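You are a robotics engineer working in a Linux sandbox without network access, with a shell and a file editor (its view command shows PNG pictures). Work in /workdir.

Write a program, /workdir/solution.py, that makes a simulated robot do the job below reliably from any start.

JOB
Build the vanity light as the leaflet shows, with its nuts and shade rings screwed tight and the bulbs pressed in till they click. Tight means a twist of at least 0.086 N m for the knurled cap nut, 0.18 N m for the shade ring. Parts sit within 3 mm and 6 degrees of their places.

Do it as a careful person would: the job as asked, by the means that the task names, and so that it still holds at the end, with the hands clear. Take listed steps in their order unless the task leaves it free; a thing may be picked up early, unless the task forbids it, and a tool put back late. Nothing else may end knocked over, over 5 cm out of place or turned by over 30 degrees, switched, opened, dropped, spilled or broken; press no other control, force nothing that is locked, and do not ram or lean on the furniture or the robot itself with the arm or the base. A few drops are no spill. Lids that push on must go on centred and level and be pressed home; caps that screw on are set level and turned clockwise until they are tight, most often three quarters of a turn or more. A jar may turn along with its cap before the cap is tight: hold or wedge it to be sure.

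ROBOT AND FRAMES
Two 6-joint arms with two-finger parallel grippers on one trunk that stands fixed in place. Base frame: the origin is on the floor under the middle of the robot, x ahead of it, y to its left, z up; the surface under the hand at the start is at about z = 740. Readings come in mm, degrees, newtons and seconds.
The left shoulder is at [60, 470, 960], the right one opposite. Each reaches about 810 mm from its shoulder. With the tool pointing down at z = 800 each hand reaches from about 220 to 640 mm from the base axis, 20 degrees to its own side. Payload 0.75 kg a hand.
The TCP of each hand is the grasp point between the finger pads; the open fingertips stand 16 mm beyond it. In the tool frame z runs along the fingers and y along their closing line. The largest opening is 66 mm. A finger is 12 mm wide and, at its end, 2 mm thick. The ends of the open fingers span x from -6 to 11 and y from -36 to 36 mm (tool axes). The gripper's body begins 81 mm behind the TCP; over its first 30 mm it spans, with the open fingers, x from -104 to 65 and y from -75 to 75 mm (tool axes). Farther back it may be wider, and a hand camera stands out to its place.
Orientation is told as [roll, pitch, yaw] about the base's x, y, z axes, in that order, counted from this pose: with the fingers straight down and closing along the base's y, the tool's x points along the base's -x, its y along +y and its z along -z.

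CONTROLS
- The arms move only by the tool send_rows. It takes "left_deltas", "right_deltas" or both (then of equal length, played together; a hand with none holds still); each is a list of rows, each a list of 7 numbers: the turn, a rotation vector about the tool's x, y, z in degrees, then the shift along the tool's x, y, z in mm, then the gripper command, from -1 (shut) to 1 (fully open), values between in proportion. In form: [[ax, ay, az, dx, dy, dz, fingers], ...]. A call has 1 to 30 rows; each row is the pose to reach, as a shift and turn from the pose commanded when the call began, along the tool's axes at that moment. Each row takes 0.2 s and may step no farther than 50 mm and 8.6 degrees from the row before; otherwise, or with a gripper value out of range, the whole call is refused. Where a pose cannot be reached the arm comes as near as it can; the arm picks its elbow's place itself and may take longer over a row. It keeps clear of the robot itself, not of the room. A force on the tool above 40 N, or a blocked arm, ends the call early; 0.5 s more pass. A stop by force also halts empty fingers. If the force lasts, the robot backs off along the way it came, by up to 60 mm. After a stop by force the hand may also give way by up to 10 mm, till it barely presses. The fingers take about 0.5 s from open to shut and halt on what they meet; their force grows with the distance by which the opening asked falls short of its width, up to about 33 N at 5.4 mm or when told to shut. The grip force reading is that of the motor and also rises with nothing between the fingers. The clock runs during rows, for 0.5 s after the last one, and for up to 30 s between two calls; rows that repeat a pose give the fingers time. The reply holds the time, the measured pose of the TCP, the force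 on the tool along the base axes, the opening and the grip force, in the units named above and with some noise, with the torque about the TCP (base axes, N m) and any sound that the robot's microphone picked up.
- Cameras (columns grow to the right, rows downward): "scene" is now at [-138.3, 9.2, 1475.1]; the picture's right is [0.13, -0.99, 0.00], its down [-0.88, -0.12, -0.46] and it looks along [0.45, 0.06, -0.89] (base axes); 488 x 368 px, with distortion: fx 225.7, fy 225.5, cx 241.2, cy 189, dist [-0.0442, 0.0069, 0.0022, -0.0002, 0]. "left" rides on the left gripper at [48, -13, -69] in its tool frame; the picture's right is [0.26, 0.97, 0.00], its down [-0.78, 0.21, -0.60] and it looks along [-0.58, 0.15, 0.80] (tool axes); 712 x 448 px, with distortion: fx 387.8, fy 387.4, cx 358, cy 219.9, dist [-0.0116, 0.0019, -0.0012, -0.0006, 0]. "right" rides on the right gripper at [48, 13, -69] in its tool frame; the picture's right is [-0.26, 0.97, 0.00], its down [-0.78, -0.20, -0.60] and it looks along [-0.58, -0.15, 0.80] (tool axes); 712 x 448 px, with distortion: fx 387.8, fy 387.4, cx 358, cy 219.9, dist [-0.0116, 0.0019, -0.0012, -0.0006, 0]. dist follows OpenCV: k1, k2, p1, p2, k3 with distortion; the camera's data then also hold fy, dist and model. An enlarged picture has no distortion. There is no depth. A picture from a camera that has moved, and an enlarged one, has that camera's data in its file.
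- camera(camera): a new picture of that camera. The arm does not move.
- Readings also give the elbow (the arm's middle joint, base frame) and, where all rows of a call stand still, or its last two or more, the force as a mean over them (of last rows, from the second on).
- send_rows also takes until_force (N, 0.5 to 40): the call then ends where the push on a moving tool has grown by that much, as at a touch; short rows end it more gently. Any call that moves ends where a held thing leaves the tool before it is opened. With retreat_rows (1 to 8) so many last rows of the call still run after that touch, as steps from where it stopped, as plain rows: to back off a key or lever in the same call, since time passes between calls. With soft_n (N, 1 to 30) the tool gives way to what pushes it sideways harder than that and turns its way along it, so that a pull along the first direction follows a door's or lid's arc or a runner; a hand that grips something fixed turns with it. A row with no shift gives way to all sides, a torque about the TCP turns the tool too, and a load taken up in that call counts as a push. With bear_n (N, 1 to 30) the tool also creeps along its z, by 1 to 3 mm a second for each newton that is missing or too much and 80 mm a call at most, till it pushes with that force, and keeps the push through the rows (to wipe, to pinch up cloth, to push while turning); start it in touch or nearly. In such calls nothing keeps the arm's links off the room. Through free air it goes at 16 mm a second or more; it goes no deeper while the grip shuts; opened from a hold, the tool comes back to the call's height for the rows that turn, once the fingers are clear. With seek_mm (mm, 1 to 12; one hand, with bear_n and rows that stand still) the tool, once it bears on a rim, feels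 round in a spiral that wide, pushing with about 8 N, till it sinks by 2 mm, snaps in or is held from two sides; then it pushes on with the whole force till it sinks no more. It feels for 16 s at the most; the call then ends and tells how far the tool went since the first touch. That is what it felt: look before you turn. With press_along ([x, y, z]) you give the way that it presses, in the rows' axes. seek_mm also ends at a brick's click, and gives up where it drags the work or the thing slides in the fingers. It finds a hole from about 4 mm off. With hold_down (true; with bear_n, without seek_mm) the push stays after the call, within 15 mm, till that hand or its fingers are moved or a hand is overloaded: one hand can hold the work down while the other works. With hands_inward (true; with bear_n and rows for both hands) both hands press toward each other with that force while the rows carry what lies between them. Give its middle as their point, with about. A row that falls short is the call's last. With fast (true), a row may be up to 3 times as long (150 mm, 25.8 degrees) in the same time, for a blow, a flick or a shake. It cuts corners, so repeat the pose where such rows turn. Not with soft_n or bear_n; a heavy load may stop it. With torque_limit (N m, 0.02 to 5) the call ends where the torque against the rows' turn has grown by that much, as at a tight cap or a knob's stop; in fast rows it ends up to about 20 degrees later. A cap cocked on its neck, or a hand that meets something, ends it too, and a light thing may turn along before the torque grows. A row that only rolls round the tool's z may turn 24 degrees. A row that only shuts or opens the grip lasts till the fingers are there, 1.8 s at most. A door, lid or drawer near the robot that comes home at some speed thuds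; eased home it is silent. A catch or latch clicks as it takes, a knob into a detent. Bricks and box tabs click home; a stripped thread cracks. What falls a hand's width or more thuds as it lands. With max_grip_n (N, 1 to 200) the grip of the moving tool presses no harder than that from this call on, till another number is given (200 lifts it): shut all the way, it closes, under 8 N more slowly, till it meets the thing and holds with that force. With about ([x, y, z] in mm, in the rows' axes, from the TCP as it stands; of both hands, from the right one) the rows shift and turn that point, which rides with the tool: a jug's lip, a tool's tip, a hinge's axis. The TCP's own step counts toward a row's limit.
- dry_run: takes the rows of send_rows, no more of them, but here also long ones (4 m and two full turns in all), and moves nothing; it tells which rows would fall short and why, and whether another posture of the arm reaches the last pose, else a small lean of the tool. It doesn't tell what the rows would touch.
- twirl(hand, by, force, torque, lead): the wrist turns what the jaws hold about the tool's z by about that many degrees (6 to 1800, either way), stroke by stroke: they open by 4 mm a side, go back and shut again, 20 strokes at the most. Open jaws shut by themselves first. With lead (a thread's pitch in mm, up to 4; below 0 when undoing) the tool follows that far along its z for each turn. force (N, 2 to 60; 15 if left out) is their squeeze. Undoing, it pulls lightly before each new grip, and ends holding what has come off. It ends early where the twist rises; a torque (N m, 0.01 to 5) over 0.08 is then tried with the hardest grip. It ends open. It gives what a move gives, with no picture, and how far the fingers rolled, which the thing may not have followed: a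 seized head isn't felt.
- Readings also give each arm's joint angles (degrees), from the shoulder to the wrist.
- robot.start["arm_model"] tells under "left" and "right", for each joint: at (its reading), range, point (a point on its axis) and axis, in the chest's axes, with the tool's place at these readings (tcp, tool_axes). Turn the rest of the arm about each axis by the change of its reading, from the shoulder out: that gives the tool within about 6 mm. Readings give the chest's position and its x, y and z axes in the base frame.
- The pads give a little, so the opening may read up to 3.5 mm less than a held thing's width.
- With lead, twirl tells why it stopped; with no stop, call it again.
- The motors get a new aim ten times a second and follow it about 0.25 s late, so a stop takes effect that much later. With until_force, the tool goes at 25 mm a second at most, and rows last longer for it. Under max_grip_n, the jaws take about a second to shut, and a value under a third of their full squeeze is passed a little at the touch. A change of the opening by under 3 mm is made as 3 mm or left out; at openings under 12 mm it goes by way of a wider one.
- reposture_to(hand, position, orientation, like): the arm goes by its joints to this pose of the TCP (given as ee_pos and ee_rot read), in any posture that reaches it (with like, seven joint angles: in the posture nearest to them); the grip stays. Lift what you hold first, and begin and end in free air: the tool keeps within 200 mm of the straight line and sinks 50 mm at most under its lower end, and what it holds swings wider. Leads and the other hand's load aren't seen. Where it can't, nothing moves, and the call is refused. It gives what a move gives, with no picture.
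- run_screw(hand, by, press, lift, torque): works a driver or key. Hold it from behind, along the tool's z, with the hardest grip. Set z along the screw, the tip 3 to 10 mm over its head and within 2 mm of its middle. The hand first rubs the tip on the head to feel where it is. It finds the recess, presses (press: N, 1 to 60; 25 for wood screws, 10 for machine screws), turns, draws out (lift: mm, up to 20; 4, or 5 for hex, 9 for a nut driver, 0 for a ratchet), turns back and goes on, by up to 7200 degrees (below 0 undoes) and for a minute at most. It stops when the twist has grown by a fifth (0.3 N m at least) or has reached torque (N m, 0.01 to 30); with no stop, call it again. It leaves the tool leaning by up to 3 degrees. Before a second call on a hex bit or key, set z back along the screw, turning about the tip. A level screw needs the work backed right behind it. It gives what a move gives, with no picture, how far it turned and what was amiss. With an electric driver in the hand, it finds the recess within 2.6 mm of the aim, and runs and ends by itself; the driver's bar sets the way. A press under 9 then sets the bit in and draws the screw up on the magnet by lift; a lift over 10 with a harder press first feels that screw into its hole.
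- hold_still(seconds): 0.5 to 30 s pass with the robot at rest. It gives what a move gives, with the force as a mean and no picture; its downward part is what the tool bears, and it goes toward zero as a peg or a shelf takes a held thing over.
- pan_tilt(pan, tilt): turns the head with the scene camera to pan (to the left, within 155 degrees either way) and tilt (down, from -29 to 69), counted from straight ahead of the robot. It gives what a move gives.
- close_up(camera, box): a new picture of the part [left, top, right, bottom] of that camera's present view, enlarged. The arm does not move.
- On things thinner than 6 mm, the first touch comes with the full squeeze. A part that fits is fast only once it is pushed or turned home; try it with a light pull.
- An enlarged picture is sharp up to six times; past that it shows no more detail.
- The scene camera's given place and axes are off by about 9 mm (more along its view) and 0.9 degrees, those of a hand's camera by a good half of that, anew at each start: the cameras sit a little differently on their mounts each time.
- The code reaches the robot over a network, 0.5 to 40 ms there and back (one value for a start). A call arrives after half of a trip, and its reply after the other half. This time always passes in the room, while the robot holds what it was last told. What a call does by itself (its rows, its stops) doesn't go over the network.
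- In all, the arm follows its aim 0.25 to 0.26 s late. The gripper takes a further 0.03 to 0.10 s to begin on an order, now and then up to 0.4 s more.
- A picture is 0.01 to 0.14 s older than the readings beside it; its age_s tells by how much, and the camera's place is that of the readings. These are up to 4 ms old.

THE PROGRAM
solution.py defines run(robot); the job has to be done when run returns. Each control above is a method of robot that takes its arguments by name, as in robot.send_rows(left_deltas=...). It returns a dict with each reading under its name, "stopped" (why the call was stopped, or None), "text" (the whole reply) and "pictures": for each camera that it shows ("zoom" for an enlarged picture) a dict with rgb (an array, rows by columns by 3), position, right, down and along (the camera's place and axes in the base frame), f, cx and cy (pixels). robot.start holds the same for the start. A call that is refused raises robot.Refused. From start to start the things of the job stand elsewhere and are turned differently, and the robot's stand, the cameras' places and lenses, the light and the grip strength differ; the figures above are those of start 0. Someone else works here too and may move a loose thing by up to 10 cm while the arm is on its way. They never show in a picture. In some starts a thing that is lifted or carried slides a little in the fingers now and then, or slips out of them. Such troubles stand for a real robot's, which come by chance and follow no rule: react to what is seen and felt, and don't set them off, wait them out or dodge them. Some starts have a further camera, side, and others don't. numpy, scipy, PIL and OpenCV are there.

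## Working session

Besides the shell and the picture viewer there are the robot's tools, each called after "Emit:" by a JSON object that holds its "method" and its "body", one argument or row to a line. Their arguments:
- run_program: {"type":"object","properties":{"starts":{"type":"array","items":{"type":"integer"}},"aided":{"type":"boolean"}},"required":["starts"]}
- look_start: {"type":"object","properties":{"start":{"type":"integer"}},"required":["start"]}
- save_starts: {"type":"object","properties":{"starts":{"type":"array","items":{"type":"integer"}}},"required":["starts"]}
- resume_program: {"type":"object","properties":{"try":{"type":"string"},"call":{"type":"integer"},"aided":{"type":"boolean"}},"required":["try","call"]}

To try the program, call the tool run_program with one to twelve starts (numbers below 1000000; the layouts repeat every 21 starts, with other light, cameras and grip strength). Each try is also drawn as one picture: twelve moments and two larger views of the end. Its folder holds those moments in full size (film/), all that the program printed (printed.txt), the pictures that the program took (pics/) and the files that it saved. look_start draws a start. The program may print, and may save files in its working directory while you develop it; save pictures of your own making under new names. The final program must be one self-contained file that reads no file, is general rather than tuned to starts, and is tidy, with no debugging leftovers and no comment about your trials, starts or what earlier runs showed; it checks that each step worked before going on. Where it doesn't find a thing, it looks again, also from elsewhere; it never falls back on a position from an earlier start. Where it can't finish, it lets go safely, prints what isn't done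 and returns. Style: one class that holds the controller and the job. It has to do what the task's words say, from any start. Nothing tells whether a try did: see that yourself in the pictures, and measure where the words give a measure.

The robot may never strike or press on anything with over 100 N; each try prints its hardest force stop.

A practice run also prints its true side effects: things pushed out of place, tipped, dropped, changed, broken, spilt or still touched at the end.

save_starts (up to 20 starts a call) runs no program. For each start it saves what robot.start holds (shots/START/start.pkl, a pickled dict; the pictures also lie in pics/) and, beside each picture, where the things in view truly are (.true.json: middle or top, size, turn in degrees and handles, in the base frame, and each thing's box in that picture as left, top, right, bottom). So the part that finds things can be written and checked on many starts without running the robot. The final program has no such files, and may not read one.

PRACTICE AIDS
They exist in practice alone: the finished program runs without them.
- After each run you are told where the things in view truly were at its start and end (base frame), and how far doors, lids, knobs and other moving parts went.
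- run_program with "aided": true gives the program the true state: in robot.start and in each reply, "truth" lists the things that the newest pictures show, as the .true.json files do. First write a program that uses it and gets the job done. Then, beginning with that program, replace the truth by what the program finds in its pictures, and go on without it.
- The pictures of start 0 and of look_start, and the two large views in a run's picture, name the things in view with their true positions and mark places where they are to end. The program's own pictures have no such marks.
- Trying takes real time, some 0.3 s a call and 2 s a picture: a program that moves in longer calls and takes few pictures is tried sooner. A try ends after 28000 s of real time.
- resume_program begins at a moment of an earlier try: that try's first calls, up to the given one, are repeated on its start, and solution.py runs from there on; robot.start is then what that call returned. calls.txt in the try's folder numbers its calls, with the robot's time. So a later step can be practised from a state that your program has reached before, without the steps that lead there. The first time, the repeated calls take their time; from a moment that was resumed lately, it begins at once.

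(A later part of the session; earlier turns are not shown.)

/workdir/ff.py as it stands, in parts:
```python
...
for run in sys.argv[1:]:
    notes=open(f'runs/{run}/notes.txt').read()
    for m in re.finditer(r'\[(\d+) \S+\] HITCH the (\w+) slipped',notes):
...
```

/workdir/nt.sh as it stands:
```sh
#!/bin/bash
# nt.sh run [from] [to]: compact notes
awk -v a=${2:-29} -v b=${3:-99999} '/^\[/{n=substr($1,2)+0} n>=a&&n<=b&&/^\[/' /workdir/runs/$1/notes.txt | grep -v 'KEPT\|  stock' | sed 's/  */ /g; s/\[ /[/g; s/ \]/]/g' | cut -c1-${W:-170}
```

```bash
cd /workdir && cat src/survey.py; cat d1.py d2.py
```

```text
    # ------------------------------------------------------------ finding the things

    def find_fixture(self, views):
        """Finds the fixture with no knowledge of its place, and calibrates the arms that see it."""
        guesses = [pose([x, y, MAT], spins(2, yaw)) for x in (430, 510) for y in range(-100, 501, 75) for yaw in (-0.06, 0, 0.06)]
        fits = [(self.fit_fixture(view, guesses, spread_of(25, 4), 45), view) for view in views]
        fits = sorted(((fit, view) for fit, view in fits if fit), key=lambda pair: -pair[0].score * min(1, pair[0].count / 300) ** 0.5)
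        if not fits or fits[0][0].score < 0.5 or fits[0][0].count < 150:
            raise Hitch("the fixture was not found")
        fit, view = fits[0]
        self.fixture = self.mat = pose([*fit.T[:2, 3], MAT], spins(2, rotvec(fit.T)[2]))
        self.calibrate(view, fit)
        for _, view in fits[1:]:
            self.sight_fixture(self.placed(view), least=100)

    def past_mat(self, place):
        """How far a place lies beyond the mat's nearest edge (below zero on the mat), and the way out there."""
        x, y, _ = carry(inverse(self.mat), place)
        (x0, x1), (y0, y1) = MAT_SIDES
        beyond = [x - x1, y - y1, x0 - x, y0 - y]
        return max(beyond), self.mat[:3, :3] @ spins(2, np.argmax(beyond) * math.pi / 2)[:, 0]

    def past_peg(self, place):
        """The level way to a place from the nearest of the gaskets' pegs."""
        return min(((place - carry(self.mat, T[:3, 3])) * [1, 1, 0] for shape, T in ON_MAT if shape is PEG), key=np.linalg.norm)

    def rests(self, kind, place, slack):
        """The ways in which a part may rest with its middle (a bulb's globe) within slack of a place."""
        beyond, out = self.past_mat(place)
        foot, shape = np.r_[place[:2], MAT if beyond < 0 else TABLE], SHAPES[kind]
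        if kind == "bar":
            return [pose(foot, self.mat[:3, :3] @ spins(2, yaw)) for yaw in np.radians([0, -5, 5, -10, 10])]
        if kind == "bulb":
            return [lying(kind, foot, heading) for heading in np.arange(24) * math.pi / 12]
        poses, radius = [pose(foot)], shape.P[1, 0]
        aside = self.past_peg(place)
        if kind == "gasket" and np.linalg.norm(aside) < 40 + slack:
            leaning = [pose(foot + UP * z, turn(np.cross(UP, unit(aside)) * tilt)) for z, tilt in ((9.5, 0.4), (4.5, 0.2))]
            return leaning + (poses if np.linalg.norm(aside) > 12 + slack else [pose(foot + UP * 8)])
        if kind == "nut":
            return poses + [lying(kind, foot, heading) for heading in np.arange(8) * math.pi / 4]
        if -6 - slack < beyond < radius + 6 + slack:
            tilt = math.atan2(MAT - TABLE, radius + np.clip(beyond, 0.2 * radius, 0.8 * radius))
            R = turn(np.cross(UP, out) * tilt)
            poses.append(pose([*(place - R @ shape.middle)[:2], TABLE + radius * math.sin(tilt)], R))
        return poses

    def in_the_way(self, parts):
        """The solids of the fixture, of the stands and of these parts."""
        return ([(shape, self.fixture @ T) for shape, T in FIXTURE] + [(shape, self.mat @ T) for shape, T in ON_MAT if shape is STAND]
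                + [(SHAPES[part.kind], self.pose_of(part)) for part in parts])

    def open_ground(self, view, screens):
        """A copy of a view whose edge maps hold only what shows on the open table, and a mask of that."""
        maps = view_maps(view)
        uv = np.stack(np.meshgrid(*(np.arange(0, n, 4.0) for n in view.size)), -1)
        X = on_level(view, uv, MAT + 4).reshape(-1, 3)
        own = carry(inverse(self.mat), X)
        free = inside(own, TABLE_SIDES) & ~inside(own, LEAFLET_SIDES) & (carry(inverse(view.T), X)[:, 2] > 0)
        for shape, T in screens + view.screens:
            free[free] = ~hides(shape, carry(inverse(T), X[free]), carry(inverse(T), view.T[:3, 3]))
        free = cv2.erode(cv2.resize(free.reshape(uv.shape[:2]).astype(np.uint8), maps.shape[:0:-1]), np.ones((3, 3), np.uint8)) > 0
        return Record(**{**vars(view), "maps": np.where(free, maps, np.float32(0.25)), "free": free})

    def glimpses(self, view, kind):
        """Where a view of the open ground may show a part of this kind: pairs of score and place."""
        shape, found, r = BALL if kind == "bulb" else SHAPES[kind], [], 44
        busy = cv2.boxFilter((view.maps.max(0) > 0.6).astype(np.float32), -1, (r + 8, r + 8), normalize=False)
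        for v in range(r, view.size[1], 2 * r - 6):
            for u in range(r, view.size[0], 2 * r - 6):
                place = on_level(view, [u, v], MAT + 10)
                if busy[v // 2, u // 2] < 12 or not inside(carry(inverse(self.mat), place), TABLE_SIDES, 60):
                    continue
                poses = self.rests(kind, place, 1.4 * r * np.linalg.norm(place - view.T[:3, 3]) / view.f[0])
                for T in poses[:1] if kind in ("nut", "bulb") else poses:
                    middle = carry(T, shape.middle)
                    edges = edges_of(view, [(shape, T)])
                    if len(edges.X) > (120 if kind == "bar" else 12):
                        found += [(score, on_level(view, project(view, middle) + shift, middle[2]))
                                  for score, shift in scored_shifts(view, edges, r, 2) if score > 0.45]
        return found

    def sightings(self, grounds, kind, screens):
        """The likeliest parts of a kind in views of the open ground, each judged by all views that show it."""
        glimpses = sorted(((score, place, view) for view in grounds for score, place in self.glimpses(view, kind)), key=lambda g: -g[0])
        tried, fits = [], []
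        for _, place, view in glimpses:
            if len(tried) < 26 and sum(np.linalg.norm((place - other)[:2]) < 16 for other in tried) < 2:
                tried.append(place)
                fits.append(self.fit_part(view, kind, self.rests(kind, place, 10), self.spread_at_rest(kind, place), 8, screens))
        best = []
        for fit in sorted(fits, key=lambda fit: -fit.worth):
            if fit.worth > 0.45 and all(np.linalg.norm(fit.place - other.place) > 16 for other in best):
                best.append(fit)
        return [self.cross_checked(fit, grounds, self.spread_at_rest(kind, fit.place), screens) for fit in best]

    def cross_checked(self, fit, views, spread, screens):
        """The best fit of a part in all views that show its place, judged by them all and by what has misled before."""
        kind, alike = fit.kind, [fit]
        for view in views:
            if view is not fit.view and len(edges_of(view, [(SHAPES[kind], fit.T)], screens + view.screens).X) > 0.3 * fit.count:
                alike.append(self.fit_part(view, kind, [fit.T], spread, 15, screens, tries=2))
        mean = np.average([other.score for other in alike], weights=[other.share ** 2 + 1e-6 for other in alike])
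        fit = max(alike, key=lambda other: other.worth)
        fit.worth *= (mean / max(fit.score, 0.01)) ** (1.5 if kind == "bar" else 0.5)
        fit.worth *= 0.8 ** sum(kind == other and np.linalg.norm(place - fit.place) < 20 for other, place in self.phantoms)
        return fit

    def find_fallen(self, kind, views, near):
        """Looks round a place for a part that has come to lie askew, on its side or on other things."""
        screens, heights = self.in_the_way(self.standing()), self.relief(self.standing()).tight
        views = [unexplained(self.placed(view), screens) for view in views if view.enlarged == (kind == "nut")]

        def novelty(view, T, slack, screens=()):
            seen = carry(inverse(view.T), T[:3, 3])
            edges = edges_of(view, [(SHAPES[kind], T)], screens) if (abs(pixels(view, seen) / view.size - 0.5) < 0.5).all() else None
            return scored_shifts(view, edges, slack * view.f[0] / seen[2], 1)[0][0] if edges and len(edges.X) > 12 else 0.0

        guesses = fallen(kind, near + box_points((-160, 160), (-160, 160), (0, 0), 16), heights)
        starts = sorted(((novelty(view, T, 8), view, T) for view in views for T in guesses), key=lambda start: -start[0])
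        fits = [self.fit_part(view, kind, [T], ASKEW, 8, screens, 2) for _, view, T in starts[:40]]
        fits = [self.cross_checked(fit, views, ASKEW, screens) for fit in sorted(fits, key=lambda fit: -fit.worth)[:8]]
        for fit in sorted(fits, key=lambda fit: -fit.worth):
            self.note('  fallen', kind, fit.place, '%.2f %.2f' % (fit.worth, fit.score), 'new %.2f' % novelty(fit.view, fit.T, 0, screens + fit.view.screens), 'tilt %.0f' % degrees_between(fit.T[:3, 2], UP))  #dbg
            if fit.worth > 0.6 and novelty(fit.view, fit.T, 0, screens + fit.view.screens) > 0.5:
                return self.add_part(kind, fit.T, askew=True)

    def missing(self, kind):
        return len(KINDS[kind].posts) - sum(part.kind == kind for part in self.parts)

    def add_part(self, kind, T, askew=False):
        self.parts.append(Record(kind=kind, T=T, askew=askew, slot=None, failed=[], waits=0))
        return self.parts[-1]

    def take_stock(self, views, least):
        """Finds missing parts in views of the table, the larger ones first, if their worth is at least that."""
        for kinds in (("bar", "shade"), ("cup", "gasket", "ring"), ("bulb",), ("nut",)):
            screens, kinds = self.in_the_way(self.standing()), [kind for kind in kinds if self.missing(kind)]
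            grounds = [self.open_ground(view, screens) for view in views if kinds and view.enlarged == (kinds == ["nut"])]
            fits = [fit for kind in kinds for fit in self.sightings(grounds, kind, screens) if inside(carry(inverse(self.mat), fit.place), TABLE_SIDES)]
            for fit in sorted(fits, key=lambda fit: -fit.worth):
                apart = all(np.linalg.norm((carry(part.T, SHAPES[part.kind].middle) - fit.place)[:2])
                            > 0.6 * (min(SHAPES[part.kind].size, 40) + min(SHAPES[fit.kind].size, 40)) for part in self.parts if not part.slot)
                if apart and fit.worth > (0.5 if self.missing(fit.kind) else 0.62): self.note('  stock', fit.kind, fit.place.round(), '%.2f %.2f' % (fit.worth, fit.score), 'tilt %.0f' % degrees_between(fit.T[:3, 2], UP), '' if self.missing(fit.kind) else 'SPARE')  #dbg
                if self.missing(fit.kind) and fit.worth > least and apart:
                    self.add_part(fit.kind, fit.T)

    def forget(self, part, phantom=False):
        """Strikes off a part that is not where it was thought to be. A phantom may never have been there."""
        entry = (part.kind, carry(self.pose_of(part), SHAPES[part.kind].middle))
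        self.lost.append(part.kind)
        self.last_seen.append(entry)
        self.phantoms += [entry] * phantom
        self.parts = [other for other in self.parts if other is not part]
        if part.slot:
            part.slot.part, part.slot.done = None, False

    def viewpoint(self, arm, place, twist=0.0):
        """A pose from which the hand's camera has a place and what is round it in view."""
        out = (place - arm.shoulder) * [1, 1, 0]
        position = arm.shoulder + unit(out) * np.clip(np.linalg.norm(out) - 100, 220, 490) + UP * 40
        return pose(position, spins(2, math.atan2(out[1], out[0]) + twist) @ DOWN)

    def nearest_arm(self, place):
        return min(self.arms, key=lambda arm: np.linalg.norm(place - arm.shoulder))

    def survey(self):
        """Both hands sweep the table with their cameras, to find the cameras' mounts, the fixture and the parts."""
        views, (x, z) = [], next(self.survey_lines)
        for ys in ((700, -340), (450, -200), (200, -80)):
            stops = [(arm, pose([x, y, z], spins(2, math.radians(-15 * arm.side)) @ DOWN)) for arm, y in zip(self.arms, ys)]
            if all(arm.sure for arm in self.arms):
                self.follow(*[(arm, self.straight(arm, T)) for arm, T in stops])
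            for arm, T in stops:
                if not arm.sure:
                    self.jump(arm, T)
            views += [self.snap(arm, box) for arm in self.arms for box in (None,) + TILES]
        whole = [view for view in views if not view.enlarged]
        for arm in self.arms:
            score = self.find_mount(arm, [view for view in whole if view.arm is arm])
            self.note('mount %.2f' % score)  #dbg
            if score < 0.45:
                raise Hitch("the fingers were not found in the hand's pictures")
        self.find_fixture([self.placed(view) for view in whole])
        for arm in self.arms:
            if not arm.error.any():
                self.look_at_fixture(arm)
        self.take_stock([self.placed(view) for view in views], 0.55)

    def look_at_fixture(self, arm):
        """Looks for the fixture from above, where it is expected and then all round, from one viewpoint after another."""
        points = [self.viewpoint(arm, carry(self.fixture, [0, y, 0]), twist) for y in (-140, 0, 140) for twist in (0, -0.6, 0.6)]
        for T in sorted(points, key=lambda T: self.blur(arm, T, self.fixture[:3, 3]))[:4]:
            self.fly(arm, T, None if arm.held else OPENING)
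            view = self.snap(arm)
            if self.sight_fixture(view, least=80, score=0.5):
                return
            guesses = [moved(self.fixture, [x, y, 0, 0, 0, yaw]) for x in (-70, 0, 70) for y in (-70, 0, 70) for yaw in np.arange(-3, 4) * 0.07]
            fit = self.fit_fixture(view, guesses, spread_of([25, 25, 5], [2, 2, 4]), 60)
            if fit and fit.score > 0.5 and fit.count > 120:
                return self.calibrate(view, fit)
        raise Hitch("the fixture was not found")

    def search_stops(self, kind):
        """The places to look at for a missing part, each with a twist of the hand: first, from three sides,
        where such parts were lost, and then all over the table."""
        nears = []
        for other, place in reversed(self.last_seen):
            if other == kind and all(np.linalg.norm((place - near)[:2]) > 80 for near in nears):
                nears.append(place)
        places = sorted(carry(self.mat, box_points((-110, 170), (-600, 600), (0, 0), 280)),
                        key=lambda place: np.linalg.norm(place - (nears or [self.mat[:3, 3]])[0]))
        return [(near, twist) for near in nears[:3] for twist in (0, 0.7, -0.7)] + [(place, 0) for place in places]

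    def search(self, kind):
        """Looks for a missing part from one viewpoint after another."""
        views, count, least = [], self.missing(kind), 0.6 if kind == "nut" else 0.66
        if not count:
            return
        for place, twist in self.search_stops(kind):
            arm = self.nearest_arm(place)
            self.note('SEARCH', kind, place, twist)  #dbg
            self.fly(arm, self.viewpoint(arm, place, twist), OPENING)
            fresh = [self.snap(arm, box) for box in (None,) + TILES * (kind == "nut")]
            self.sight_fixture(fresh[0], least=100)
            views += fresh
            self.take_stock([self.placed(view) for view in fresh], least)
            for slot in self.slots:
                if slot.kind == kind and not slot.part and self.missing(kind) == count and self.is_due(kind):
                    if max(self.sight_post(view, slot).worth for view in fresh) > 0.6:
                        self.mount(self.add_part(kind, None), slot)
            if twist < 0 and self.missing(kind) == count:
                self.find_fallen(kind, views[-3 * len(fresh):], place)
            if self.missing(kind) < count:
                return
        self.take_stock(views, 0.52)
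        if self.missing(kind) == count:
            raise Hitch(f"a {kind} was not found")

    def is_due(self, kind):
        return kind == next(slot.kind for slot in self.slots if not slot.done)

    def spread_at_rest(self, kind, place, shift=10.0):
        """How far a resting part's pose may be from a guess."""
        edge = -15 < self.past_mat(place)[0] < 40 and kind != "bar"
        tilt = 7 if edge or kind == "bulb" else 1.5
        return spread_of([shift, shift, 4 if edge else 2.5], [tilt, tilt, 4 if kind == "bar" else 15])
NAMES={'bar':'cover bar','nut':'cap nut','cup':'socket cup','gasket':'gasket','shade':'dish','ring':'shade ring','bulb':'bulb'}
class Dev(VanityLight):
    def told(self,arm,T):
        q,d=self.joints(arm,T); return 'lean %.0f d %.0f q456 %s'%(degrees_between(T[:3,2],-UP),d,np.degrees(q[3:]).round())
    def advance(self,kind):
        self.robot.keep(); super().advance(kind)
    def true(self,kind,T):
        c=carry(T,SHAPES[kind].middle); L=[t for t in self.robot.__dict__.get('truth',[]) if NAMES[kind] in t['name']]
        if L:
            t=min(L,key=lambda t:np.linalg.norm(c-t['centre'])); self.note('      TRUE',t['centre'],'tilt',t['tilt'],'est-true',(c-t['centre']).round(1))
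    def sight_post(self,view,slot):
        fit=super().sight_post(view,slot); self.true(slot.kind,fit.T); return fit
    def forget(self,part,**k):
        self.note('FORGET',part.kind,self.pose_of(part)[:3,3]); self.true(part.kind,self.pose_of(part)); super().forget(part,**k)
    def main(self): self.work()
class Dev(Dev):
    drops={'nut':1,'cup':3,'shade':3,'ring':1,'bulb':1}
    def finish(self,slot):
        if slot.kind in THREADS: slot.done=True
        else: super().finish(slot)
    def advance(self,kind):
        if kind=='gasket':
            for s in self.slots: s.done=s.done or s.kind=='gasket'
            return
        super().advance(kind)
    def insert(self,arm,slot,spun):
        if not hasattr(self,'rng'): self.rng=np.random.default_rng(int(self.robot.start['left_ee_pos'][0]*10)); self.dropped=[]
        key=(slot.kind,sum(s.done for s in self.slots if s.kind==slot.kind))
        if key in self.dropped or key[1]>=self.drops.get(slot.kind,0): return super().insert(arm,slot,spun)
        self.dropped.append(key); held=arm.held; g=self.relief(self.standing())
        for _ in range(30):
            P=self.fixture@pose([self.rng.uniform(-75,45),slot.y+self.rng.uniform(-90,90),0],spun)
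            P=shifted(P,UP*max(overlap(g.wide,P,skin(SHAPES[slot.kind],8))+self.rng.uniform(25,50),60)); T=P@inverse(held.T)
            if self.effort(arm,np.array([[T]]),66,g)[0]<25: break
        else: return super().insert(arm,slot,spun)
        self.fly(arm,T); self.note('DROP',slot.kind,(inverse(self.fixture)@P)[:3,3]); self.grip(arm,held.grip.opening,free=False)
    def search(self,kind):
        near=next((p for k,p in self.last_seen[::-1] if k==kind),None)
        try: super().search(kind)
        except Hitch as h:
            if 'not found' in str(h): next(s for s in self.slots if s.kind==kind and not s.part and not s.done).part=self.add_part(kind,pose([300,-700,0])); s=next(s for s in self.slots if s.part is self.parts[-1]); s.done=True; s.part.slot=s; s.part.T=pose([0,0,-200])
            raise
        finally:
            self.note('FOUND',kind,self.missing(kind),carry(self.parts[-1].T,SHAPES[kind].middle),'askew',self.parts[-1].askew,'slot',bool(self.parts[-1].slot),'TRUTH',[(t['centre'],t['tilt']) for t in self.robot.__dict__.get('truth',[]) if NAMES[kind] in t['name'] and near is not None and np.linalg.norm((np.array(t['centre'])-near)[:2])<220])
```

```bash
cd /workdir && for r in 019 024 027 028; do grep -H -B3 'HITCH.*\(slipped\|slid\)' runs/${r}_*/notes.txt | grep -v TRUE | grep 'HITCH\|PICK\|DELIVER' | sed 's#runs/##; s#/notes.txt##' | cut -c1-130; done | head -70; cat harness.py | head -70
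```

```text
019_start22:[269 395.9] HITCH the gasket slipped out of the fingers
019_start22:[282 411.0] HITCH the gasket slipped out of the fingers
019_start22:[307 440.2] HITCH the gasket slipped out of the fingers
019_start22:[317 452.3] HITCH the gasket slipped out of the fingers
019_start24:[280 424.4] HITCH the gasket slipped out of the fingers
019_start24:[317 471.6] HITCH the gasket slipped out of the fingers
019_start24:[401 583.2] HITCH the gasket slipped out of the fingers
019_start31:[308 450.2] HITCH the gasket slipped out of the fingers
019_start31:[376 532.9] HITCH the gasket slipped out of the fingers
024_start63:[241 364.9] HITCH the cup slipped out of the fingers
024_start69:[458 606.4] HITCH the shade slipped out of the fingers
024_start72:[338 463.4] HITCH the gasket slipped out of the fingers
024_start72:[418 553.7] HITCH the shade slipped out of the fingers
024_start74:[348 481.3] HITCH the gasket slipped out of the fingers
027_start105:[381 527.1] HITCH the gasket slipped out of the fingers
027_start112:[292 419.8] HITCH the gasket slipped out of the fingers
027_start115:[211 321.7] HITCH the cup slipped out of the fingers
027_start115:[476 644.9] HITCH the ring slipped out of the fingers
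028_start132:[394 564.8] HITCH the ring slipped out of the fingers
028_start136:[235 349.1] HITCH the cup slipped out of the fingers
import os, pickle, time, traceback
class Logged:
    """dev only: logs all calls (pictures without pixels: they lie in pics/)"""
    def __init__(self, robot):
        self.r=robot; self.start=robot.start; self.Refused=robot.Refused; self.log=[]; self.job=None; self.notes=open('notes.txt','w'); self.t=robot.start.get('time_s',0); self.n=0; self.t0=time.time()
    def strip(self,r): return {**r,'pictures':{c:{a:b for a,b in p.items() if a!='rgb'} for c,p in r['pictures'].items()}}
    def note(self,*a): print(f'[{self.n} {self.t:.1f}]',*a,file=self.notes,flush=True)
    def __getattr__(self,n):
        f=getattr(self.r,n)
        def call(**k):
            try: r=f(**k)
            except self.Refused as e: self.note('REFUSED',n,e); raise
            self.t=r.get('time_s',self.t); self.n+=1
            st={a.name:dict(aim=None if a.aim is None else a.aim.copy(),way=a.way.copy(),lead=a.lead.copy(),asked=getattr(a,'asked',None),before=a.q.copy()) for a in self.job.arms} if self.job else None
            self.log.append((n,k,self.strip(r),st))
            if r.get('truth'): self.truth=r['truth']
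            if r['stopped']: self.note('STOPPED',n,r['stopped'])
            for line in r['text'].split('\n'):
                if n not in('camera','close_up') and not line.startswith(('time_s','left_','right_','chest','head pan','left joints','right joints','stops so far','stopped in')) and line.strip(): self.note('   >',n,line[:400])
            return r
        return call
    def save(self): pickle.dump((self.strip(self.start),self.log),open('log.pkl','wb')); self.note('real seconds',round(time.time()-self.t0))
    def keep(self):
        pickle.dump({k:v for k,v in vars(self.job).items() if k not in('robot','note','reply','survey_lines')},open(f'state_{self.n}.pkl','wb')); self.note('KEPT',self.n)
def run(robot):
    np.set_printoptions(precision=2,suppress=True,linewidth=200)
    r=Logged(robot)
    if 'RESUME' in globals():
        job=Dev.__new__(Dev); job.robot=r; r.n=RESUME[1]
        if os.path.exists(f'/workdir/runs/{RESUME[0]}/state_{r.n}.pkl'):
            vars(job).update(pickle.load(open(f'/workdir/runs/{RESUME[0]}/state_{r.n}.pkl','rb'))); job.reply=robot.start
    else: job=Dev(r)
    r.job=job; job.note=r.note
    try: job.main()
    except Exception:
        r.note(traceback.format_exc()); print(traceback.format_exc()[-300:])
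    finally: r.save()
```

```bash
cd /workdir && cat src/arms.py; cat mock.py | head -120; cat rp.py | head -60
```

```text
# ---------------------------------------------------------------- the arms

DOWN = np.diag([-1.0, 1.0, -1.0])
UPPER_ARM, ELBOW_OFFSET, FOREARM, HAND = 300.0, 60.0, 300.0, 199.7
LIMITS = np.radians([[-170, -100, 8, -120, 11, -170], [170, 69.8, 165, 120, 122, 170]])
REACH = 597.0
LEAST_STEP = np.radians([0.05, 0.15, 0.15, 0.05, 0.05, 0.1])
LOST = np.radians([1.0, 2.2, 2.2, 1.5, 1.5, 2.0])
OPENING, FINGERTIP = 66.0, 16.0
# What is unknown about an arm: its joints' zeros, the place of its foot, and that of its fingers.
ARM_SPREAD = np.r_[np.radians([1.0, 1.0, 1.0, 2.5, 2.0, 2.0]), [5, 3, 1], np.radians([0.25] * 3),
                   [0.7, 0.4, 0.8], np.radians([0.3] * 3)]


def spins(axis, angles):
    """Rotations about x, y or z (0, 1, 2), for one angle or many."""
    i, j = (axis + 1) % 3, (axis + 2) % 3
    R = np.zeros(np.shape(angles) + (3, 3))
    R[..., axis, axis] = 1
    R[..., i, i] = R[..., j, j] = np.cos(angles)
    R[..., j, i] = np.sin(angles)
    R[..., i, j] = -R[..., j, i]
    return R


def forward(q):
    """The tool's pose, counted from the shoulder, for one set of joint angles or many."""
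    upper = spins(2, q[..., 0]) @ spins(1, q[..., 1])
    fore = upper @ spins(1, q[..., 2])
    T = np.tile(np.eye(4), q.shape[:-1] + (1, 1))
    T[..., :3, :3] = fore @ spins(2, q[..., 3]) @ spins(1, q[..., 4]) @ spins(2, q[..., 5])
    T[..., :3, 3] = upper @ [ELBOW_OFFSET, 0, UPPER_ARM] + FOREARM * fore[..., 2] + HAND * T[..., :3, 2]
    return T


def jacobian(q):
    """How the tool shifts and turns with each joint."""
    frames, R = [], np.eye(3)
    for axis, angle in zip((2, 1, 1, 2, 1, 2), q):
        R = R @ spins(axis, angle)
        frames.append(R)
    elbow = frames[1] @ [ELBOW_OFFSET, 0, UPPER_ARM]
    wrist = elbow + frames[2][:, 2] * FOREARM
    axes = np.array([frame[:, axis] for frame, axis in zip(frames, (2, 1, 1, 2, 1, 2))])
    levers = wrist + R[:, 2] * HAND - np.array([0 * wrist, 0 * wrist, elbow, wrist, wrist, wrist])
    return np.vstack([np.cross(axes, levers).T, axes.T])


def backward(T):
    """The joint angles for one tool pose or many, and the wrist's distance from the shoulder."""
    wrist = T[..., :3, 3] - HAND * T[..., :3, 2]
    distance = np.linalg.norm(wrist, axis=-1)
    upper, lean = math.hypot(UPPER_ARM, ELBOW_OFFSET), math.atan2(ELBOW_OFFSET, UPPER_ARM)
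    bend = np.arccos(np.clip((distance ** 2 - upper ** 2 - FOREARM ** 2) / (2 * upper * FOREARM), -1, 0.995))
    waist = np.arctan2(wrist[..., 1], wrist[..., 0])
    shoulder = np.arccos(wrist[..., 2] / distance) - np.arctan2(FOREARM * np.sin(bend), upper + FOREARM * np.cos(bend))
    R = np.swapaxes(spins(2, waist) @ spins(1, shoulder + bend), -1, -2) @ T[..., :3, :3]
    return np.stack([waist, shoulder - lean, bend + lean, np.arctan2(R[..., 1, 2], R[..., 0, 2]),
                     np.arccos(np.clip(R[..., 2, 2], -1, 1)), np.arctan2(R[..., 2, 1], -R[..., 2, 0])], -1), distance


def friction(q):
    """How far each joint's command leads it while it turns down (first row) or up (second row)."""
    reach = np.hypot(*forward(q)[:2, 3]) / 460
    return np.radians([[-0.17, -0.25 - 2.2 * reach, -0.8, -0.2, -0.35, -0.25], [0.17, -0.35 * reach, 0.2, 0.2, 0.28, 0.25]])


def camera_mount(side):
    """The hand camera's pose in the tool's frame, as drawn."""
    along = unit([-0.5777, 0.153 * side, 0.8018])
    right = unit(np.cross(along, UP))
    return pose([48, -13 * side, -69], np.c_[right, np.cross(along, right), along])


def fingers(gap, grown=0.0):
    """The ends of both fingers as solids in the tool's frame."""
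    solids = []
    for side in (-1, 1):
        corners = [(x + grown * np.sign(x - 4), side * (gap / 2 + y), z)
                   for z, xs, ys in ((16.0 + grown, (9.2, -0.8), (-grown, 1.65 + grown)),
                                     (-29.0, (18.2, -16.5), (4.4 - grown, 21.6 + grown))) for y in ys for x in xs]
        solids.append(hull(corners, [(0, 1), (2, 6), (1, 5), (0, 4), (0, 2)]))
    return solids


def finger_screens(gap):
    """Solids that cover all of the fingers that the hand's camera sees."""
    roots = [hull([(x, side * (gap / 2 + y), z) for y in (3.5, 26)
                   for x, z in ((19, -29), (-18, -29), (32, -45), (32, -70), (-33, -70))]) for side in (-1, 1)]
    return fingers(gap, 0.8) + roots


def finger_points(gap):
    """Points along the edges of both fingers, in the tool's frame."""
    tip, knuckle, root = ([(x, gap / 2 + y, z) for x in xs for y in ys] for xs, ys, z in (
        ((-0.8, 9.2), (0, 1.65), 16), ((-21.5, 18.2), (4.4, 21.6), -29), ((-41, 32), (4.4, 34), -70)))
    points = np.r_[np.linspace(tip, knuckle, 6), np.linspace(knuckle, root, 4)[1:]].reshape(-1, 3)
    return np.r_[points, points * [1, -1, 1]]


def box_points(xs, ys, zs, step):
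    """A grid of points that fills a box."""
    spans = [np.linspace(low, high, math.ceil((high - low) / step) + 1) for low, high in (xs, ys, zs)]
    return np.stack(np.meshgrid(*spans, indexing="ij"), -1).reshape(-1, 3)


# The finger rail, the camera, the motor's housing and the wrist.
BODY = np.r_[box_points((-22, 22), (-75, 75), (-106, -81), 25), box_points((38, 63), (-24, 24), (-113, -63), 25),
             box_points((-104, -54), (-25, 25), (-148, -98), 25), box_points((-35, 35), (-35, 35), (-200, -130), 35)]
"""dev: kinematic mock (no vision): python3 mock.py layouts..."""
from pl1 import *
class Mock:
    class Refused(Exception): pass
    def __init__(self,job):
        self.job=job; self.t=0; self.width=0; self.turns=0; self.calls=0; self.worst=[]; self.pics=0
        self.a={a.name:Record(q=a.q.copy(),aim=a.q.copy(),gap=66.,arm=a) for a in job.arms}
    def reply(self,stopped=None,text=''):
        r={'stopped':stopped,'text':text,'time_s':self.t}; self.calls+=1
        for n,s in self.a.items():
            T=shifted(forward(s.q),s.arm.shoulder); r[n+'_ee_pos']=T[:3,3]; r[n+'_ee_rot']=Rotation.from_matrix(T[:3,:3]@DOWN).as_euler('xyz',degrees=True)
            r[n+'_finger_gap']=s.gap; r[n+'_force']=np.zeros(3); r[n+'_ft_torque']=UP*.4*(self.turns>2); r[n+'_grasp_force']=5
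        return r
    def move(self,s,T,ground=None):
        q,d=backward(T)
        if d>604: print('   FAR',d)
        if ground is not None:
            if abs(q-s.aim).max()>.6: print('   JUMP',np.degrees(q-s.aim).round(),np.degrees(q).round(),self.job.doing)
            if (abs(np.degrees(q))>[180,106,175,178,125,178]).any() or q[4]<.1: print('   LIMIT',np.degrees(q).round(),self.job.doing)
            for t in (.25,.5,.75,1):
                P=shifted(forward(s.q+(q-s.aim)*t),s.arm.shoulder); h=s.arm.held
                self.worst.append((max(overlap(ground.tight,P,BODY)+5,overlap(ground.tight,P,finger_points(s.gap)) if self.job.doing[0]=='fly' else -99,overlap(ground.tight,P@h.T,skin(SHAPES[h.part.kind],8))-3 if h and self.job.doing[0]=='fly' else -99),self.job.doing,round(self.t)))
        s.aim=q; lo,hi=friction(q); s.q=np.clip(s.q,q-hi,q-lo)
    def send_rows(self,fast=False,torque_limit=None,**k):
        ground=self.job.relief(self.job.standing())
        for n,s in self.a.items():
            if n+'_deltas' not in k: continue
            rows=np.array(k[n+'_deltas'],float); assert len(rows)<=30 and abs(rows[:,6]).max()<=1
            R=np.vstack([np.zeros(7),rows]); tr=Rotation.from_rotvec(R[:,:3],degrees=True); da=np.degrees((tr[:-1].inv()*tr[1:]).magnitude()); ds=np.linalg.norm(np.diff(R[:,3:6],axis=0),axis=1)
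            pure=(abs(R[:,[0,1,3,4,5]]).max()==0)
            if ds.max()>50*(3 if fast else 1) or da.max()>(24 if pure else 25.8 if fast else 8.6): print('   REFUSED',ds.max(),da.max(),self.job.doing)
            T0=forward(s.aim)
            for r in rows:
                self.move(s,T0@pose(r[3:6],turn(np.radians(r[:3]))),ground); want=(r[6]+1)*33
                g=max(want,self.width) if want<s.gap else want
                if abs(g-s.gap)>5 and len(rows)<3: self.t+=.5
                s.gap=g
        self.t+=.2*len(rows)+.55
        if torque_limit:
            self.turns+=1
            if self.turns>2:
                for s in self.a.values(): s.aim=s.q.copy()
                return self.reply('torque')
        return self.reply(text='heard: snap')
    def hold_still(self,seconds): self.t+=seconds; return self.reply()
    def reposture_to(self,hand,position,orientation):
        s=self.a[hand]; self.move(s,pose(np.array(position)-s.arm.shoulder,Rotation.from_euler('xyz',orientation,degrees=True).as_matrix()@DOWN)); self.t+=2
        return self.reply()
class M(VanityLight):
    doing=('',); clear=2.5
    def snap(self,arm,box=None):
        self.robot.pics+=1; return self.placed(Record(**vars(arm.lens),arm=arm,gap=arm.gap,q=arm.q))
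    def sight_fixture(self,view,least=25,score=0): return True
    def fit_part(self,view,kind,guesses,*a,**k): return Record(T=guesses[8] if len(guesses)==17 else guesses[0] if len(guesses)%5 or a[1]!=6 else view.tool@view.arm.held.T,worth=.9,score=.9,count=99)
    def take(self,arm,part,P,grip,early): self.robot.width=np.mean(grip.gaps); super().take(arm,part,P,grip,early)
    def pick(self,parts,early=False):
        self.doing=('pick',parts[0].kind); super().pick(parts,early)
    def run_down(self,slot): self.robot.turns=0; slot.turned=THREADS[slot.kind].turns-600; self.robot.width=THREADS[slot.kind].width; self.doing=('screw',slot.kind); super().run_down(slot)
    def tighten(self,slot): self.doing=('tighten',slot.kind); super().tighten(slot); self.robot.turns=0
    def push_home(self,slot,lean): self.robot.width=0; self.doing=("push",slot.kind); super().push_home(slot,lean)
    def press(self,slot): self.robot.width=0; self.doing=('press',); super().press(slot)
    def deliver(self,arm): self.doing=('deliver',arm.held.part.kind); super().deliver(arm)
    def fly(self,*a,**k):
        d=self.doing; self.doing=('fly',)+d
        try: super().fly(*a,**k)
        finally: self.doing=d
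    def sight_post(self,view,slot): return Record(score=.9*(slot.kind=="bulb" or "-p" not in sys.argv),worth=.9,height=KINDS[slot.kind].seat,T=self.fixture@slot.part.T)
    def prove(self,*a): pass
    def told(self,*a): return ''
    def note(self,*a):
        if a[0]=='HITCH' or VERB: print('  ',round(self.robot.t),*a)
VERB='-v' in sys.argv
if __name__=='__main__':
  for s in map(int,[a for a in sys.argv[1:] if a[0]!='-']):
    job=make(s,np.random.default_rng(s)); job.__class__=M; job.robot=Mock(job); t=time.time()
    if len(job.parts)<18:
        for k in ('ring','bulb'):
            while job.missing(k): job.parts.append(Record(kind=k,T=pose(carry(job.mat,[90,-20,0])) if k=='ring' else lying(k,carry(job.mat,[-100+100*job.missing(k),570,-9]),s),slot=None,failed=[],askew=False,waits=0))
    if '-b' in sys.argv:
        n=max(job.loose('nut'),key=lambda p:p.T[0,3]); sh=min(job.loose('shade'),key=lambda p:np.linalg.norm(p.T[:3,3]-n.T[:3,3])); a=job.nearest_arm(n.T[:3,3])
        sh.T=pose(np.r_[(n.T[:3,3]-unit((n.T[:3,3]-a.shoulder)*[1,1,0])*85)[:2],749]); print('moved',sh.T[:3,3])
    for a,y in zip(job.arms,(200,-80)): job.jump(a,pose([235,y,1100],DOWN))
    job.work()
    W={}
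    for w,d,tt in job.robot.worst:
        if w>W.get(d,(-1,))[0]: W[d]=(round(float(w)),tt)
    print(s,'robot s %.0f calls %d pics %d real %.0f'%(job.robot.t,job.robot.calls,job.robot.pics,time.time()-t),W)
"""dev: replay of logged runs with lib.py"""
import pickle,json,glob,os,sys,time
from lib import *
from PIL import Image
np.set_printoptions(precision=2,suppress=True,linewidth=200)
D6=np.array([1,1,1,57.3,57.3,57.3])
def fill(r): return {**r,'pictures':{c:{**p,'rgb':np.array(Image.open(p['file']).convert('RGB'))} for c,p in r['pictures'].items()}}
class Replay:
    class Refused(Exception): pass
    def __init__(self,run):
        self.run=run; s,self.log=pickle.load(open(f'/workdir/runs/{run}/log.pkl','rb')); self.n=0
        files=sorted(glob.glob(f'/workdir/runs/{run}/pics/*.png'),key=lambda f:int(os.path.basename(f).split('_')[0]))
        for c,p in s['pictures'].items(): p['file']=[f for f in files if f.endswith(f'_{c}.png')][0]
        files=[f for f in files if f not in [p['file'] for p in s['pictures'].values()]]
        self.start=fill(s)
        for l in self.log:
            for c,p in l[2]['pictures'].items():
                while not files[0].endswith(f'_{c}.png'): files.pop(0)
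                p['file']=files.pop(0)
    def __getattr__(self,name):
        def call(**k):
            n,kk,r,st=self.log[self.n]; self.n+=1
            assert n==name,(self.n,n,name)
            return fill(r)
        return call
def views(run):
    """job and all views of a run, by call number"""
    R=Replay(run); job=VanityLight(R); V={}
    for i,(n,k,r,st) in enumerate(R.log):
        if 'time_s' in r: job.take_readings(r)
        if n in('camera','close_up') and k['camera'] in('left','right'):
            R.n=i; arm=job.arms[k['camera']=='right']; V[i+1]=job.snap(arm,k.get('box')); V[i+1].zoom=n=='close_up'; V[i+1].n=i+1
    T={}
    for r in [R.start]+[l[2] for l in R.log]:
        for t in r.get('truth',[]): T[(t['name'],tuple(np.round(np.array(t['centre'])/4)))]=t
    return job,V,list(T.values())
def fixture_of(truth):
    g=np.mean([t['centre'] for t in truth if 'gasket' in t['name']],0); return pose([g[0]-130,g[1]-125,749])
def draw(view,solids,screens=(),scale=1,col=(0,255,0),img=None,spacing=4):
    if img is None: img=cv2.resize(view.rgb,None,fx=scale,fy=scale,interpolation=cv2.INTER_CUBIC)
    if solids:
        e=edges_of(view,solids,list(screens)+getattr(view,'screens',[]),spacing)
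        for u in e.uv:
            p=np.round((u+0.5)*scale-0.5).astype(int); cv2.circle(img,tuple(map(int,p)),1 if scale>1.5 else 0,col,-1)
    return img
def crop(view,img,X,size,scale=1):
    u=((project(view,np.array(X,float))+.5)*scale).astype(int); p=np.pad(img,((size,size),(size,size),(0,0))); u=np.clip(u,0,np.array(img.shape[1::-1]))
    return p[u[1]+size//2:u[1]+size//2+size,u[0]+size//2:u[0]+size//2+size]
def save(img,name='/workdir/m1.png'): Image.fromarray(img).save(name)
def grid(imgs,cols):
    h=max(i.shape[0] for i in imgs);w=max(i.shape[1] for i in imgs);rows=(len(imgs)+cols-1)//cols
    M=np.zeros((rows*h,cols*w,3),np.uint8)
    for k,i in enumerate(imgs): M[k//cols*h:k//cols*h+i.shape[0],k%cols*w:k%cols*w+i.shape[1]]=i
    return M
def state(run,n,cls=None):
    """the job as it was after call n, with a robot that replays the log from there"""
    R=Replay(run); R.n=n; cls=cls or VanityLight; job=cls.__new__(cls); vars(job).update(pickle.load(open(f'/workdir/runs/{run}/state_{n}.pkl','rb'))); job.robot=R; job.reply=R.log[n-1][2]; job.note=print
    return job
def view_at(job,n):
    """the view of call n (1-based)"""
```

```bash
cd /workdir && for x in "024_start63 241" "024_start69 458" "024_start72 418" "027_start115 211" "027_start115 476" "028_start132 394" "028_start136 235"; do set -- $x; echo == $1; W=150 ./nt.sh $1 $(($2-4)) $(($2+6)) | grep 'gap\|DELIVER\|HITCH\|FORGET\|heard\|stock\|fallen\|STOP\|TRUE' | cut -c1-150; done
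```

```text
== 024_start63
[239 361.5] gap 52.6 high 0.9
[240 363.4] STOPPED send_rows stopped in row 4 (right hand): the held thing left the tool; the commanded pose is now the measured one
[241 364.9] FORGET cup [422.59 -137.79 775.95]
[241 364.9] TRUE [421.0, -141.0, 758.0] tilt 0 est-true [1.5 3.1 26.7]
[241 364.9] HITCH the cup slipped out of the fingers
== 024_start69
[455 601.2] gap 2.7 high 0.0
[456 602.5] DELIVER shade cost 3.8 -140.0 lean 19 d 559 q456 [3. 54. 91.]
[457 604.9] STOPPED send_rows stopped in row 5 (right hand): the held thing left the tool; the commanded pose is now the measured one
[458 606.4] FORGET shade [512.93 21.27 865.21]
[458 606.4] TRUE [490.0, 201.0, 826.0] tilt 0 est-true [23.2 -179.2 56.1]
[458 606.4] HITCH the shade slipped out of the fingers
== 024_start72
[415 548.4] gap 3.0 high -0.1
[416 549.7] DELIVER shade cost 0.9 140.0 lean 19 d 421 q456 [-22. 53. 0.]
[417 552.2] STOPPED send_rows stopped in row 5 (left hand): the held thing left the tool; the commanded pose is now the measured one
[418 553.7] FORGET shade [483.05 328.37 894.66]
[418 553.7] TRUE [493.0, 199.0, 826.0] tilt 0 est-true [-10.3 128.5 85.5]
[418 553.7] HITCH the shade slipped out of the fingers
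== 027_start115
[208 317.1] gap 51.7 high -0.5
[209 318.4] DELIVER cup cost 2.1 140.0 lean 35 d 508 q456 [2. 94. 2.]
[210 320.1] STOPPED send_rows stopped in row 4 (left hand): the held thing left the tool; the commanded pose is now the measured one
[211 321.7] FORGET cup [368.32 -115.35 877.57]
[211 321.7] TRUE [344.0, -135.0, 758.0] tilt 0 est-true [25. 20. 128.3]
[211 321.7] HITCH the cup slipped out of the fingers
== 027_start115
[474 641.2] gap 43.8 high -2.7
[475 643.3] STOPPED send_rows stopped in row 4 (left hand): the held thing left the tool; the commanded pose is now the measured one
[476 644.9] FORGET ring [636.08 171.94 778.93]
[476 644.9] TRUE [635.0, 177.0, 756.0] tilt 17 est-true [4.1 -5.1 32.3]
[476 644.9] HITCH the ring slipped out of the fingers
== 028_start132
[391 559.7] gap 44.6 high -0.4
[392 561.0] DELIVER ring cost 10.6 [507.44 482.67] lean 35 d 522 q456 [-27. 83. 138.]
[393 563.3] STOPPED send_rows stopped in row 5 (left hand): the held thing left the tool; the commanded pose is now the measured one
[394 564.8] FORGET ring [600.5 254.78 808.76]
[394 564.8] TRUE [673.0, 71.0, 759.0] tilt 0 est-true [-74.1 181.7 59.2]
[394 564.8] HITCH the ring slipped out of the fingers
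== 028_start136
[232 344.3] gap 51.5 high 1.3
[233 345.6] DELIVER cup cost 8.7 [333.98 71.39] lean 20 d 537 q456 [0. 43. 5.]
[234 347.6] STOPPED send_rows stopped in row 5 (right hand): the held thing left the tool; the commanded pose is now the measured one
[235 349.1] FORGET cup [377.11 42.81 828.38]
[235 349.1] TRUE [440.0, 111.0, 796.0] tilt 0 est-true [-62.9 -68.2 41.1]
[235 349.1] HITCH the cup slipped out of the fingers
```

```bash
cd /workdir && sed -n 58,90p rp.py; cat ff.py | head -40; grep -n "def lathe" -A28 src/vision.py; ls runs | grep 025; grep -h 'FOUND cup' runs/025_*/notes.txt | cut -c1-170
```

```text
    return job
def view_at(job,n):
    """the view of call n (1-based)"""
    R=job.robot
    for l in R.log[:n]:
        if 'time_s' in l[2]: last=l[2]
    job.take_readings(last); R.n=n-1; k=R.log[n-1][1]; return job.snap(job.arms[k['camera']=='right'],k.get('box'))
def before(run,n):
    """the last kept state at or before call n"""
    return state(run,max(x for x in (int(f.split('_')[-1][:-4]) for f in glob.glob(f'/workdir/runs/{run}/state_*')) if x<=n))
"""ff.py runs: find_fallen on the first three search views after each drop (kinds by env K)"""
from rp import *
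import re
NAMES={'bar':'cover bar','nut':'cap nut','cup':'socket cup','gasket':'gasket','shade':'dish','ring':'shade ring','bulb':'bulb'}
for run in sys.argv[1:]:
    notes=open(f'runs/{run}/notes.txt').read()
    for m in re.finditer(r'\[(\d+) \S+\] HITCH the (\w+) slipped',notes):
        n,kind=int(m[1]),m[2]
        if kind not in os.environ.get('K','ring bulb') or (os.environ.get('N') and n!=int(os.environ['N'])): continue
        job=state(run,n); L=[]; job.note=lambda *a:L.append(a); job.phantoms=getattr(job,'phantoms',[])
        for a in job.arms: a.blocked=[]
        near=job.last_seen[-1][1] if isinstance(getattr(job,'last_seen',None),list) else np.array(eval(re.sub(r'(?<=[\d.])\s+',',',re.findall(r'SEARCH \w+ (\[.*?\])',notes[m.start():])[0])))
        found=re.search(r'\[(\d+) \S+\] FOUND.*',notes[m.start():]); end=int(found[1])
        ns=[k for k in range(n+1,end+1) if job.robot.log[k-1][0]=='camera'][:3]
        if len(ns)<3: continue
        views=[view_at(job,k) for k in ns]
        for v in views: job.sight_fixture(v,least=100)
        t=time.time(); part=job.find_fallen(kind,views,near)
        print(run,n,kind,'->',None if part is None else (carry(part.T,SHAPES[kind].middle).round(),round(degrees_between(part.T[:3,2],UP))),'%.0fs'%(time.time()-t),found[0].split('TRUTH')[1][:90])
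        if '-v' in os.environ.get('V',''):
            for l in L:
                if 'fallen' in l[0]: print(*l)
91:def lathe(profile, rims, walls, balls=()):
92-    """A solid of revolution about z. The profile (r, z) runs anticlockwise; rims lists the corners that show
93-    as edges, walls the segments whose outline shows, balls the heights and radii of its spheres."""
94-    P = np.array(profile, float)
95-    D = np.roll(P, -1, 0) - P
96-    N = unit(np.c_[D[:, 1], -D[:, 0]])
97-    return Record(kind="lathe", P=P, D=D, N=N, rims=list(rims), walls=list(walls), balls=list(balls),
98-                  middle=np.array([0, 0, (P[:, 1].min() + P[:, 1].max()) / 2]),
99-                  size=math.hypot(P[:, 0].max(), np.ptp(P[:, 1]) / 2))
100-
101-
102-def block(length, width, low, high, holes=(), feet=True):
103-    """A box along y, with round holes (y, radius) in its top."""
104-    x, y = width / 2, length / 2
105-    ring = [(-x, -y), (x, -y), (x, y), (-x, y)]
106-    lines = []
107-    for a, b in zip(ring, ring[1:] + ring[:1]):
108-        lines += [((*a, high), (*b, high)), ((*a, low), (*a, high))]
109-        if feet:
110-            lines.append(((*a, low), (*b, low)))
111-    return Record(kind="block", lines=np.array(lines, float), holes=list(holes), top=high,
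112-                  normals=np.r_[np.eye(3), -np.eye(3)], offsets=np.array([x, y, high, x, y, -low]),
113-                  middle=np.array([0, 0, (low + high) / 2]), size=math.hypot(x, y, (high - low) / 2))
114-
115-
116-def hull(corners, lines=()):
117-    """A convex solid; lines are the pairs of corners whose edge shows."""
118-    corners = np.array(corners, float)
119-    faces = np.unique(ConvexHull(corners).equations.round(6), axis=0)
025_start84
025_start85
025_start88
025_start89
025_start91
025_start94
[155 217.2] FOUND cup 0 [410.23 -48.23 786.25] askew True slot False TRUTH [([409.0, -50.0, 786.0], 41), ([335.0, -161.0, 758.0], 0), ([420.0, -140.0, 758.0], 0)]
[186 260.8] FOUND cup 0 [437.99 341.19 795.93] askew True slot False TRUTH [([439.0, 339.0, 796.0], 0)]
[213 298.6] FOUND cup 0 [624.82  51.55 753.2 ] askew False slot False TRUTH [([443.0, 149.0, 796.0], 0), ([336.0, 230.0, 758.0], 180)]
[232 320.7] FOUND cup 0 [ 585.21 -328.67  750.2 ] askew False slot False TRUTH [([443.0, 149.0, 796.0], 0), ([443.0, 10.0, 796.0], 0)]
[266 363.1] FOUND cup 0 [334.24 232.56 754.26] askew False slot False TRUTH []
[122 162.7] FOUND cup 0 [339.99 -53.64 755.65] askew False slot False TRUTH [([277.0, -142.0, 756.0], 19), ([340.0, -44.0, 758.0], 180)]
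[154 202.4] FOUND cup 0 [478.76 339.97 785.99] askew True slot False TRUTH [([471.0, 350.0, 787.0], 48)]
[193 256.4] FOUND cup 0 [450.44 331.13 795.71] askew True slot False TRUTH [([443.0, 150.0, 796.0], 0), ([444.0, 340.0, 796.0], 0)]
[153 197.5] FOUND cup 0 [379.52  37.7  765.76] askew True slot False TRUTH [([375.0, 37.0, 767.0], 26), ([420.0, -140.0, 758.0], 0)]
[181 237.2] FOUND cup 0 [369.19 -60.62 766.11] askew True slot False TRUTH [([367.0, -61.0, 762.0], 12)]
[207 275.3] FOUND cup 0 [ 366.66 -293.54  759.27] askew False slot False TRUTH [([365.0, -293.0, 758.0], 0)]
[232 307.4] FOUND cup 0 [352.7  201.52 752.65] askew True slot False TRUTH [([351.0, 201.0, 758.0], 180), ([443.0, 290.0, 796.0], 0), ([443.0, 10.0, 796.0], 0)]
[126 175.8] FOUND cup 0 [ 441.95 -133.76  796.13] askew True slot False TRUTH [([443.0, -136.0, 796.0], 0), ([346.0, -270.0, 758.0], 0)]
[156 218.4] FOUND cup 0 [ 345.   -269.68  756.42] askew False slot False TRUTH [([443.0, -90.0, 796.0], 0), ([381.0, 73.0, 768.0], 31)]
[181 248.4] FOUND cup 0 [ 586.79 -124.03  774.8 ] askew True slot False TRUTH [([443.0, -90.0, 796.0], 0)]
[204 275.3] FOUND cup 0 [660.72 -38.98 775.88] askew True slot False TRUTH [([443.0, -90.0, 796.0], 0), ([443.0, 50.0, 796.0], 0)]
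[210 285.7] FOUND cup 0 [665.34 -41.45 768.69] askew True slot False TRUTH [([443.0, -90.0, 796.0], 0)]
[216 296.3] FOUND cup 0 [657.11 -39.42 778.55] askew True slot False TRUTH []
[222 307.1] FOUND cup 0 [663.85 -41.87 770.25] askew True slot False TRUTH [([443.0, -90.0, 796.0], 0)]
[228 317.3] FOUND cup 0 [665.64 -21.28 769.46] askew True slot False TRUTH [([443.0, -90.0, 796.0], 0)]
[234 327.3] FOUND cup 0 [666.14 -31.41 767.85] askew True slot False TRUTH []
[240 337.6] FOUND cup 0 [656.27 -44.75 778.97] askew True slot False TRUTH []
[246 347.6] FOUND cup 0 [660.61 -44.6  773.76] askew True slot False TRUTH [([443.0, -90.0, 796.0], 0)]
[116 131.2] FOUND cup 0 [479.4   33.5  783.39] askew True slot False TRUTH [([506.0, -91.0, 758.0], 0), ([476.0, 36.0, 785.0], 36)]
[143 171.6] FOUND cup 0 [388.62 235.38 768.67] askew True slot False TRUTH [([443.0, 389.0, 796.0], 0), ([384.0, 237.0, 769.0], 38)]
[172 212.7] FOUND cup 0 [555.3   48.66 743.73] askew True slot False TRUTH [([548.0, 53.0, 758.0], 180), ([443.0, 249.0, 796.0], 0)]
[180 226.0] FOUND cup 0 [681.68 171.78 771.92] askew True slot False TRUTH [([548.0, 53.0, 758.0], 180)]
[228 291.7] FOUND cup 0 [   0.      0.   -191.25] askew False slot True TRUTH [([548.0, 53.0, 758.0], 180)]
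```

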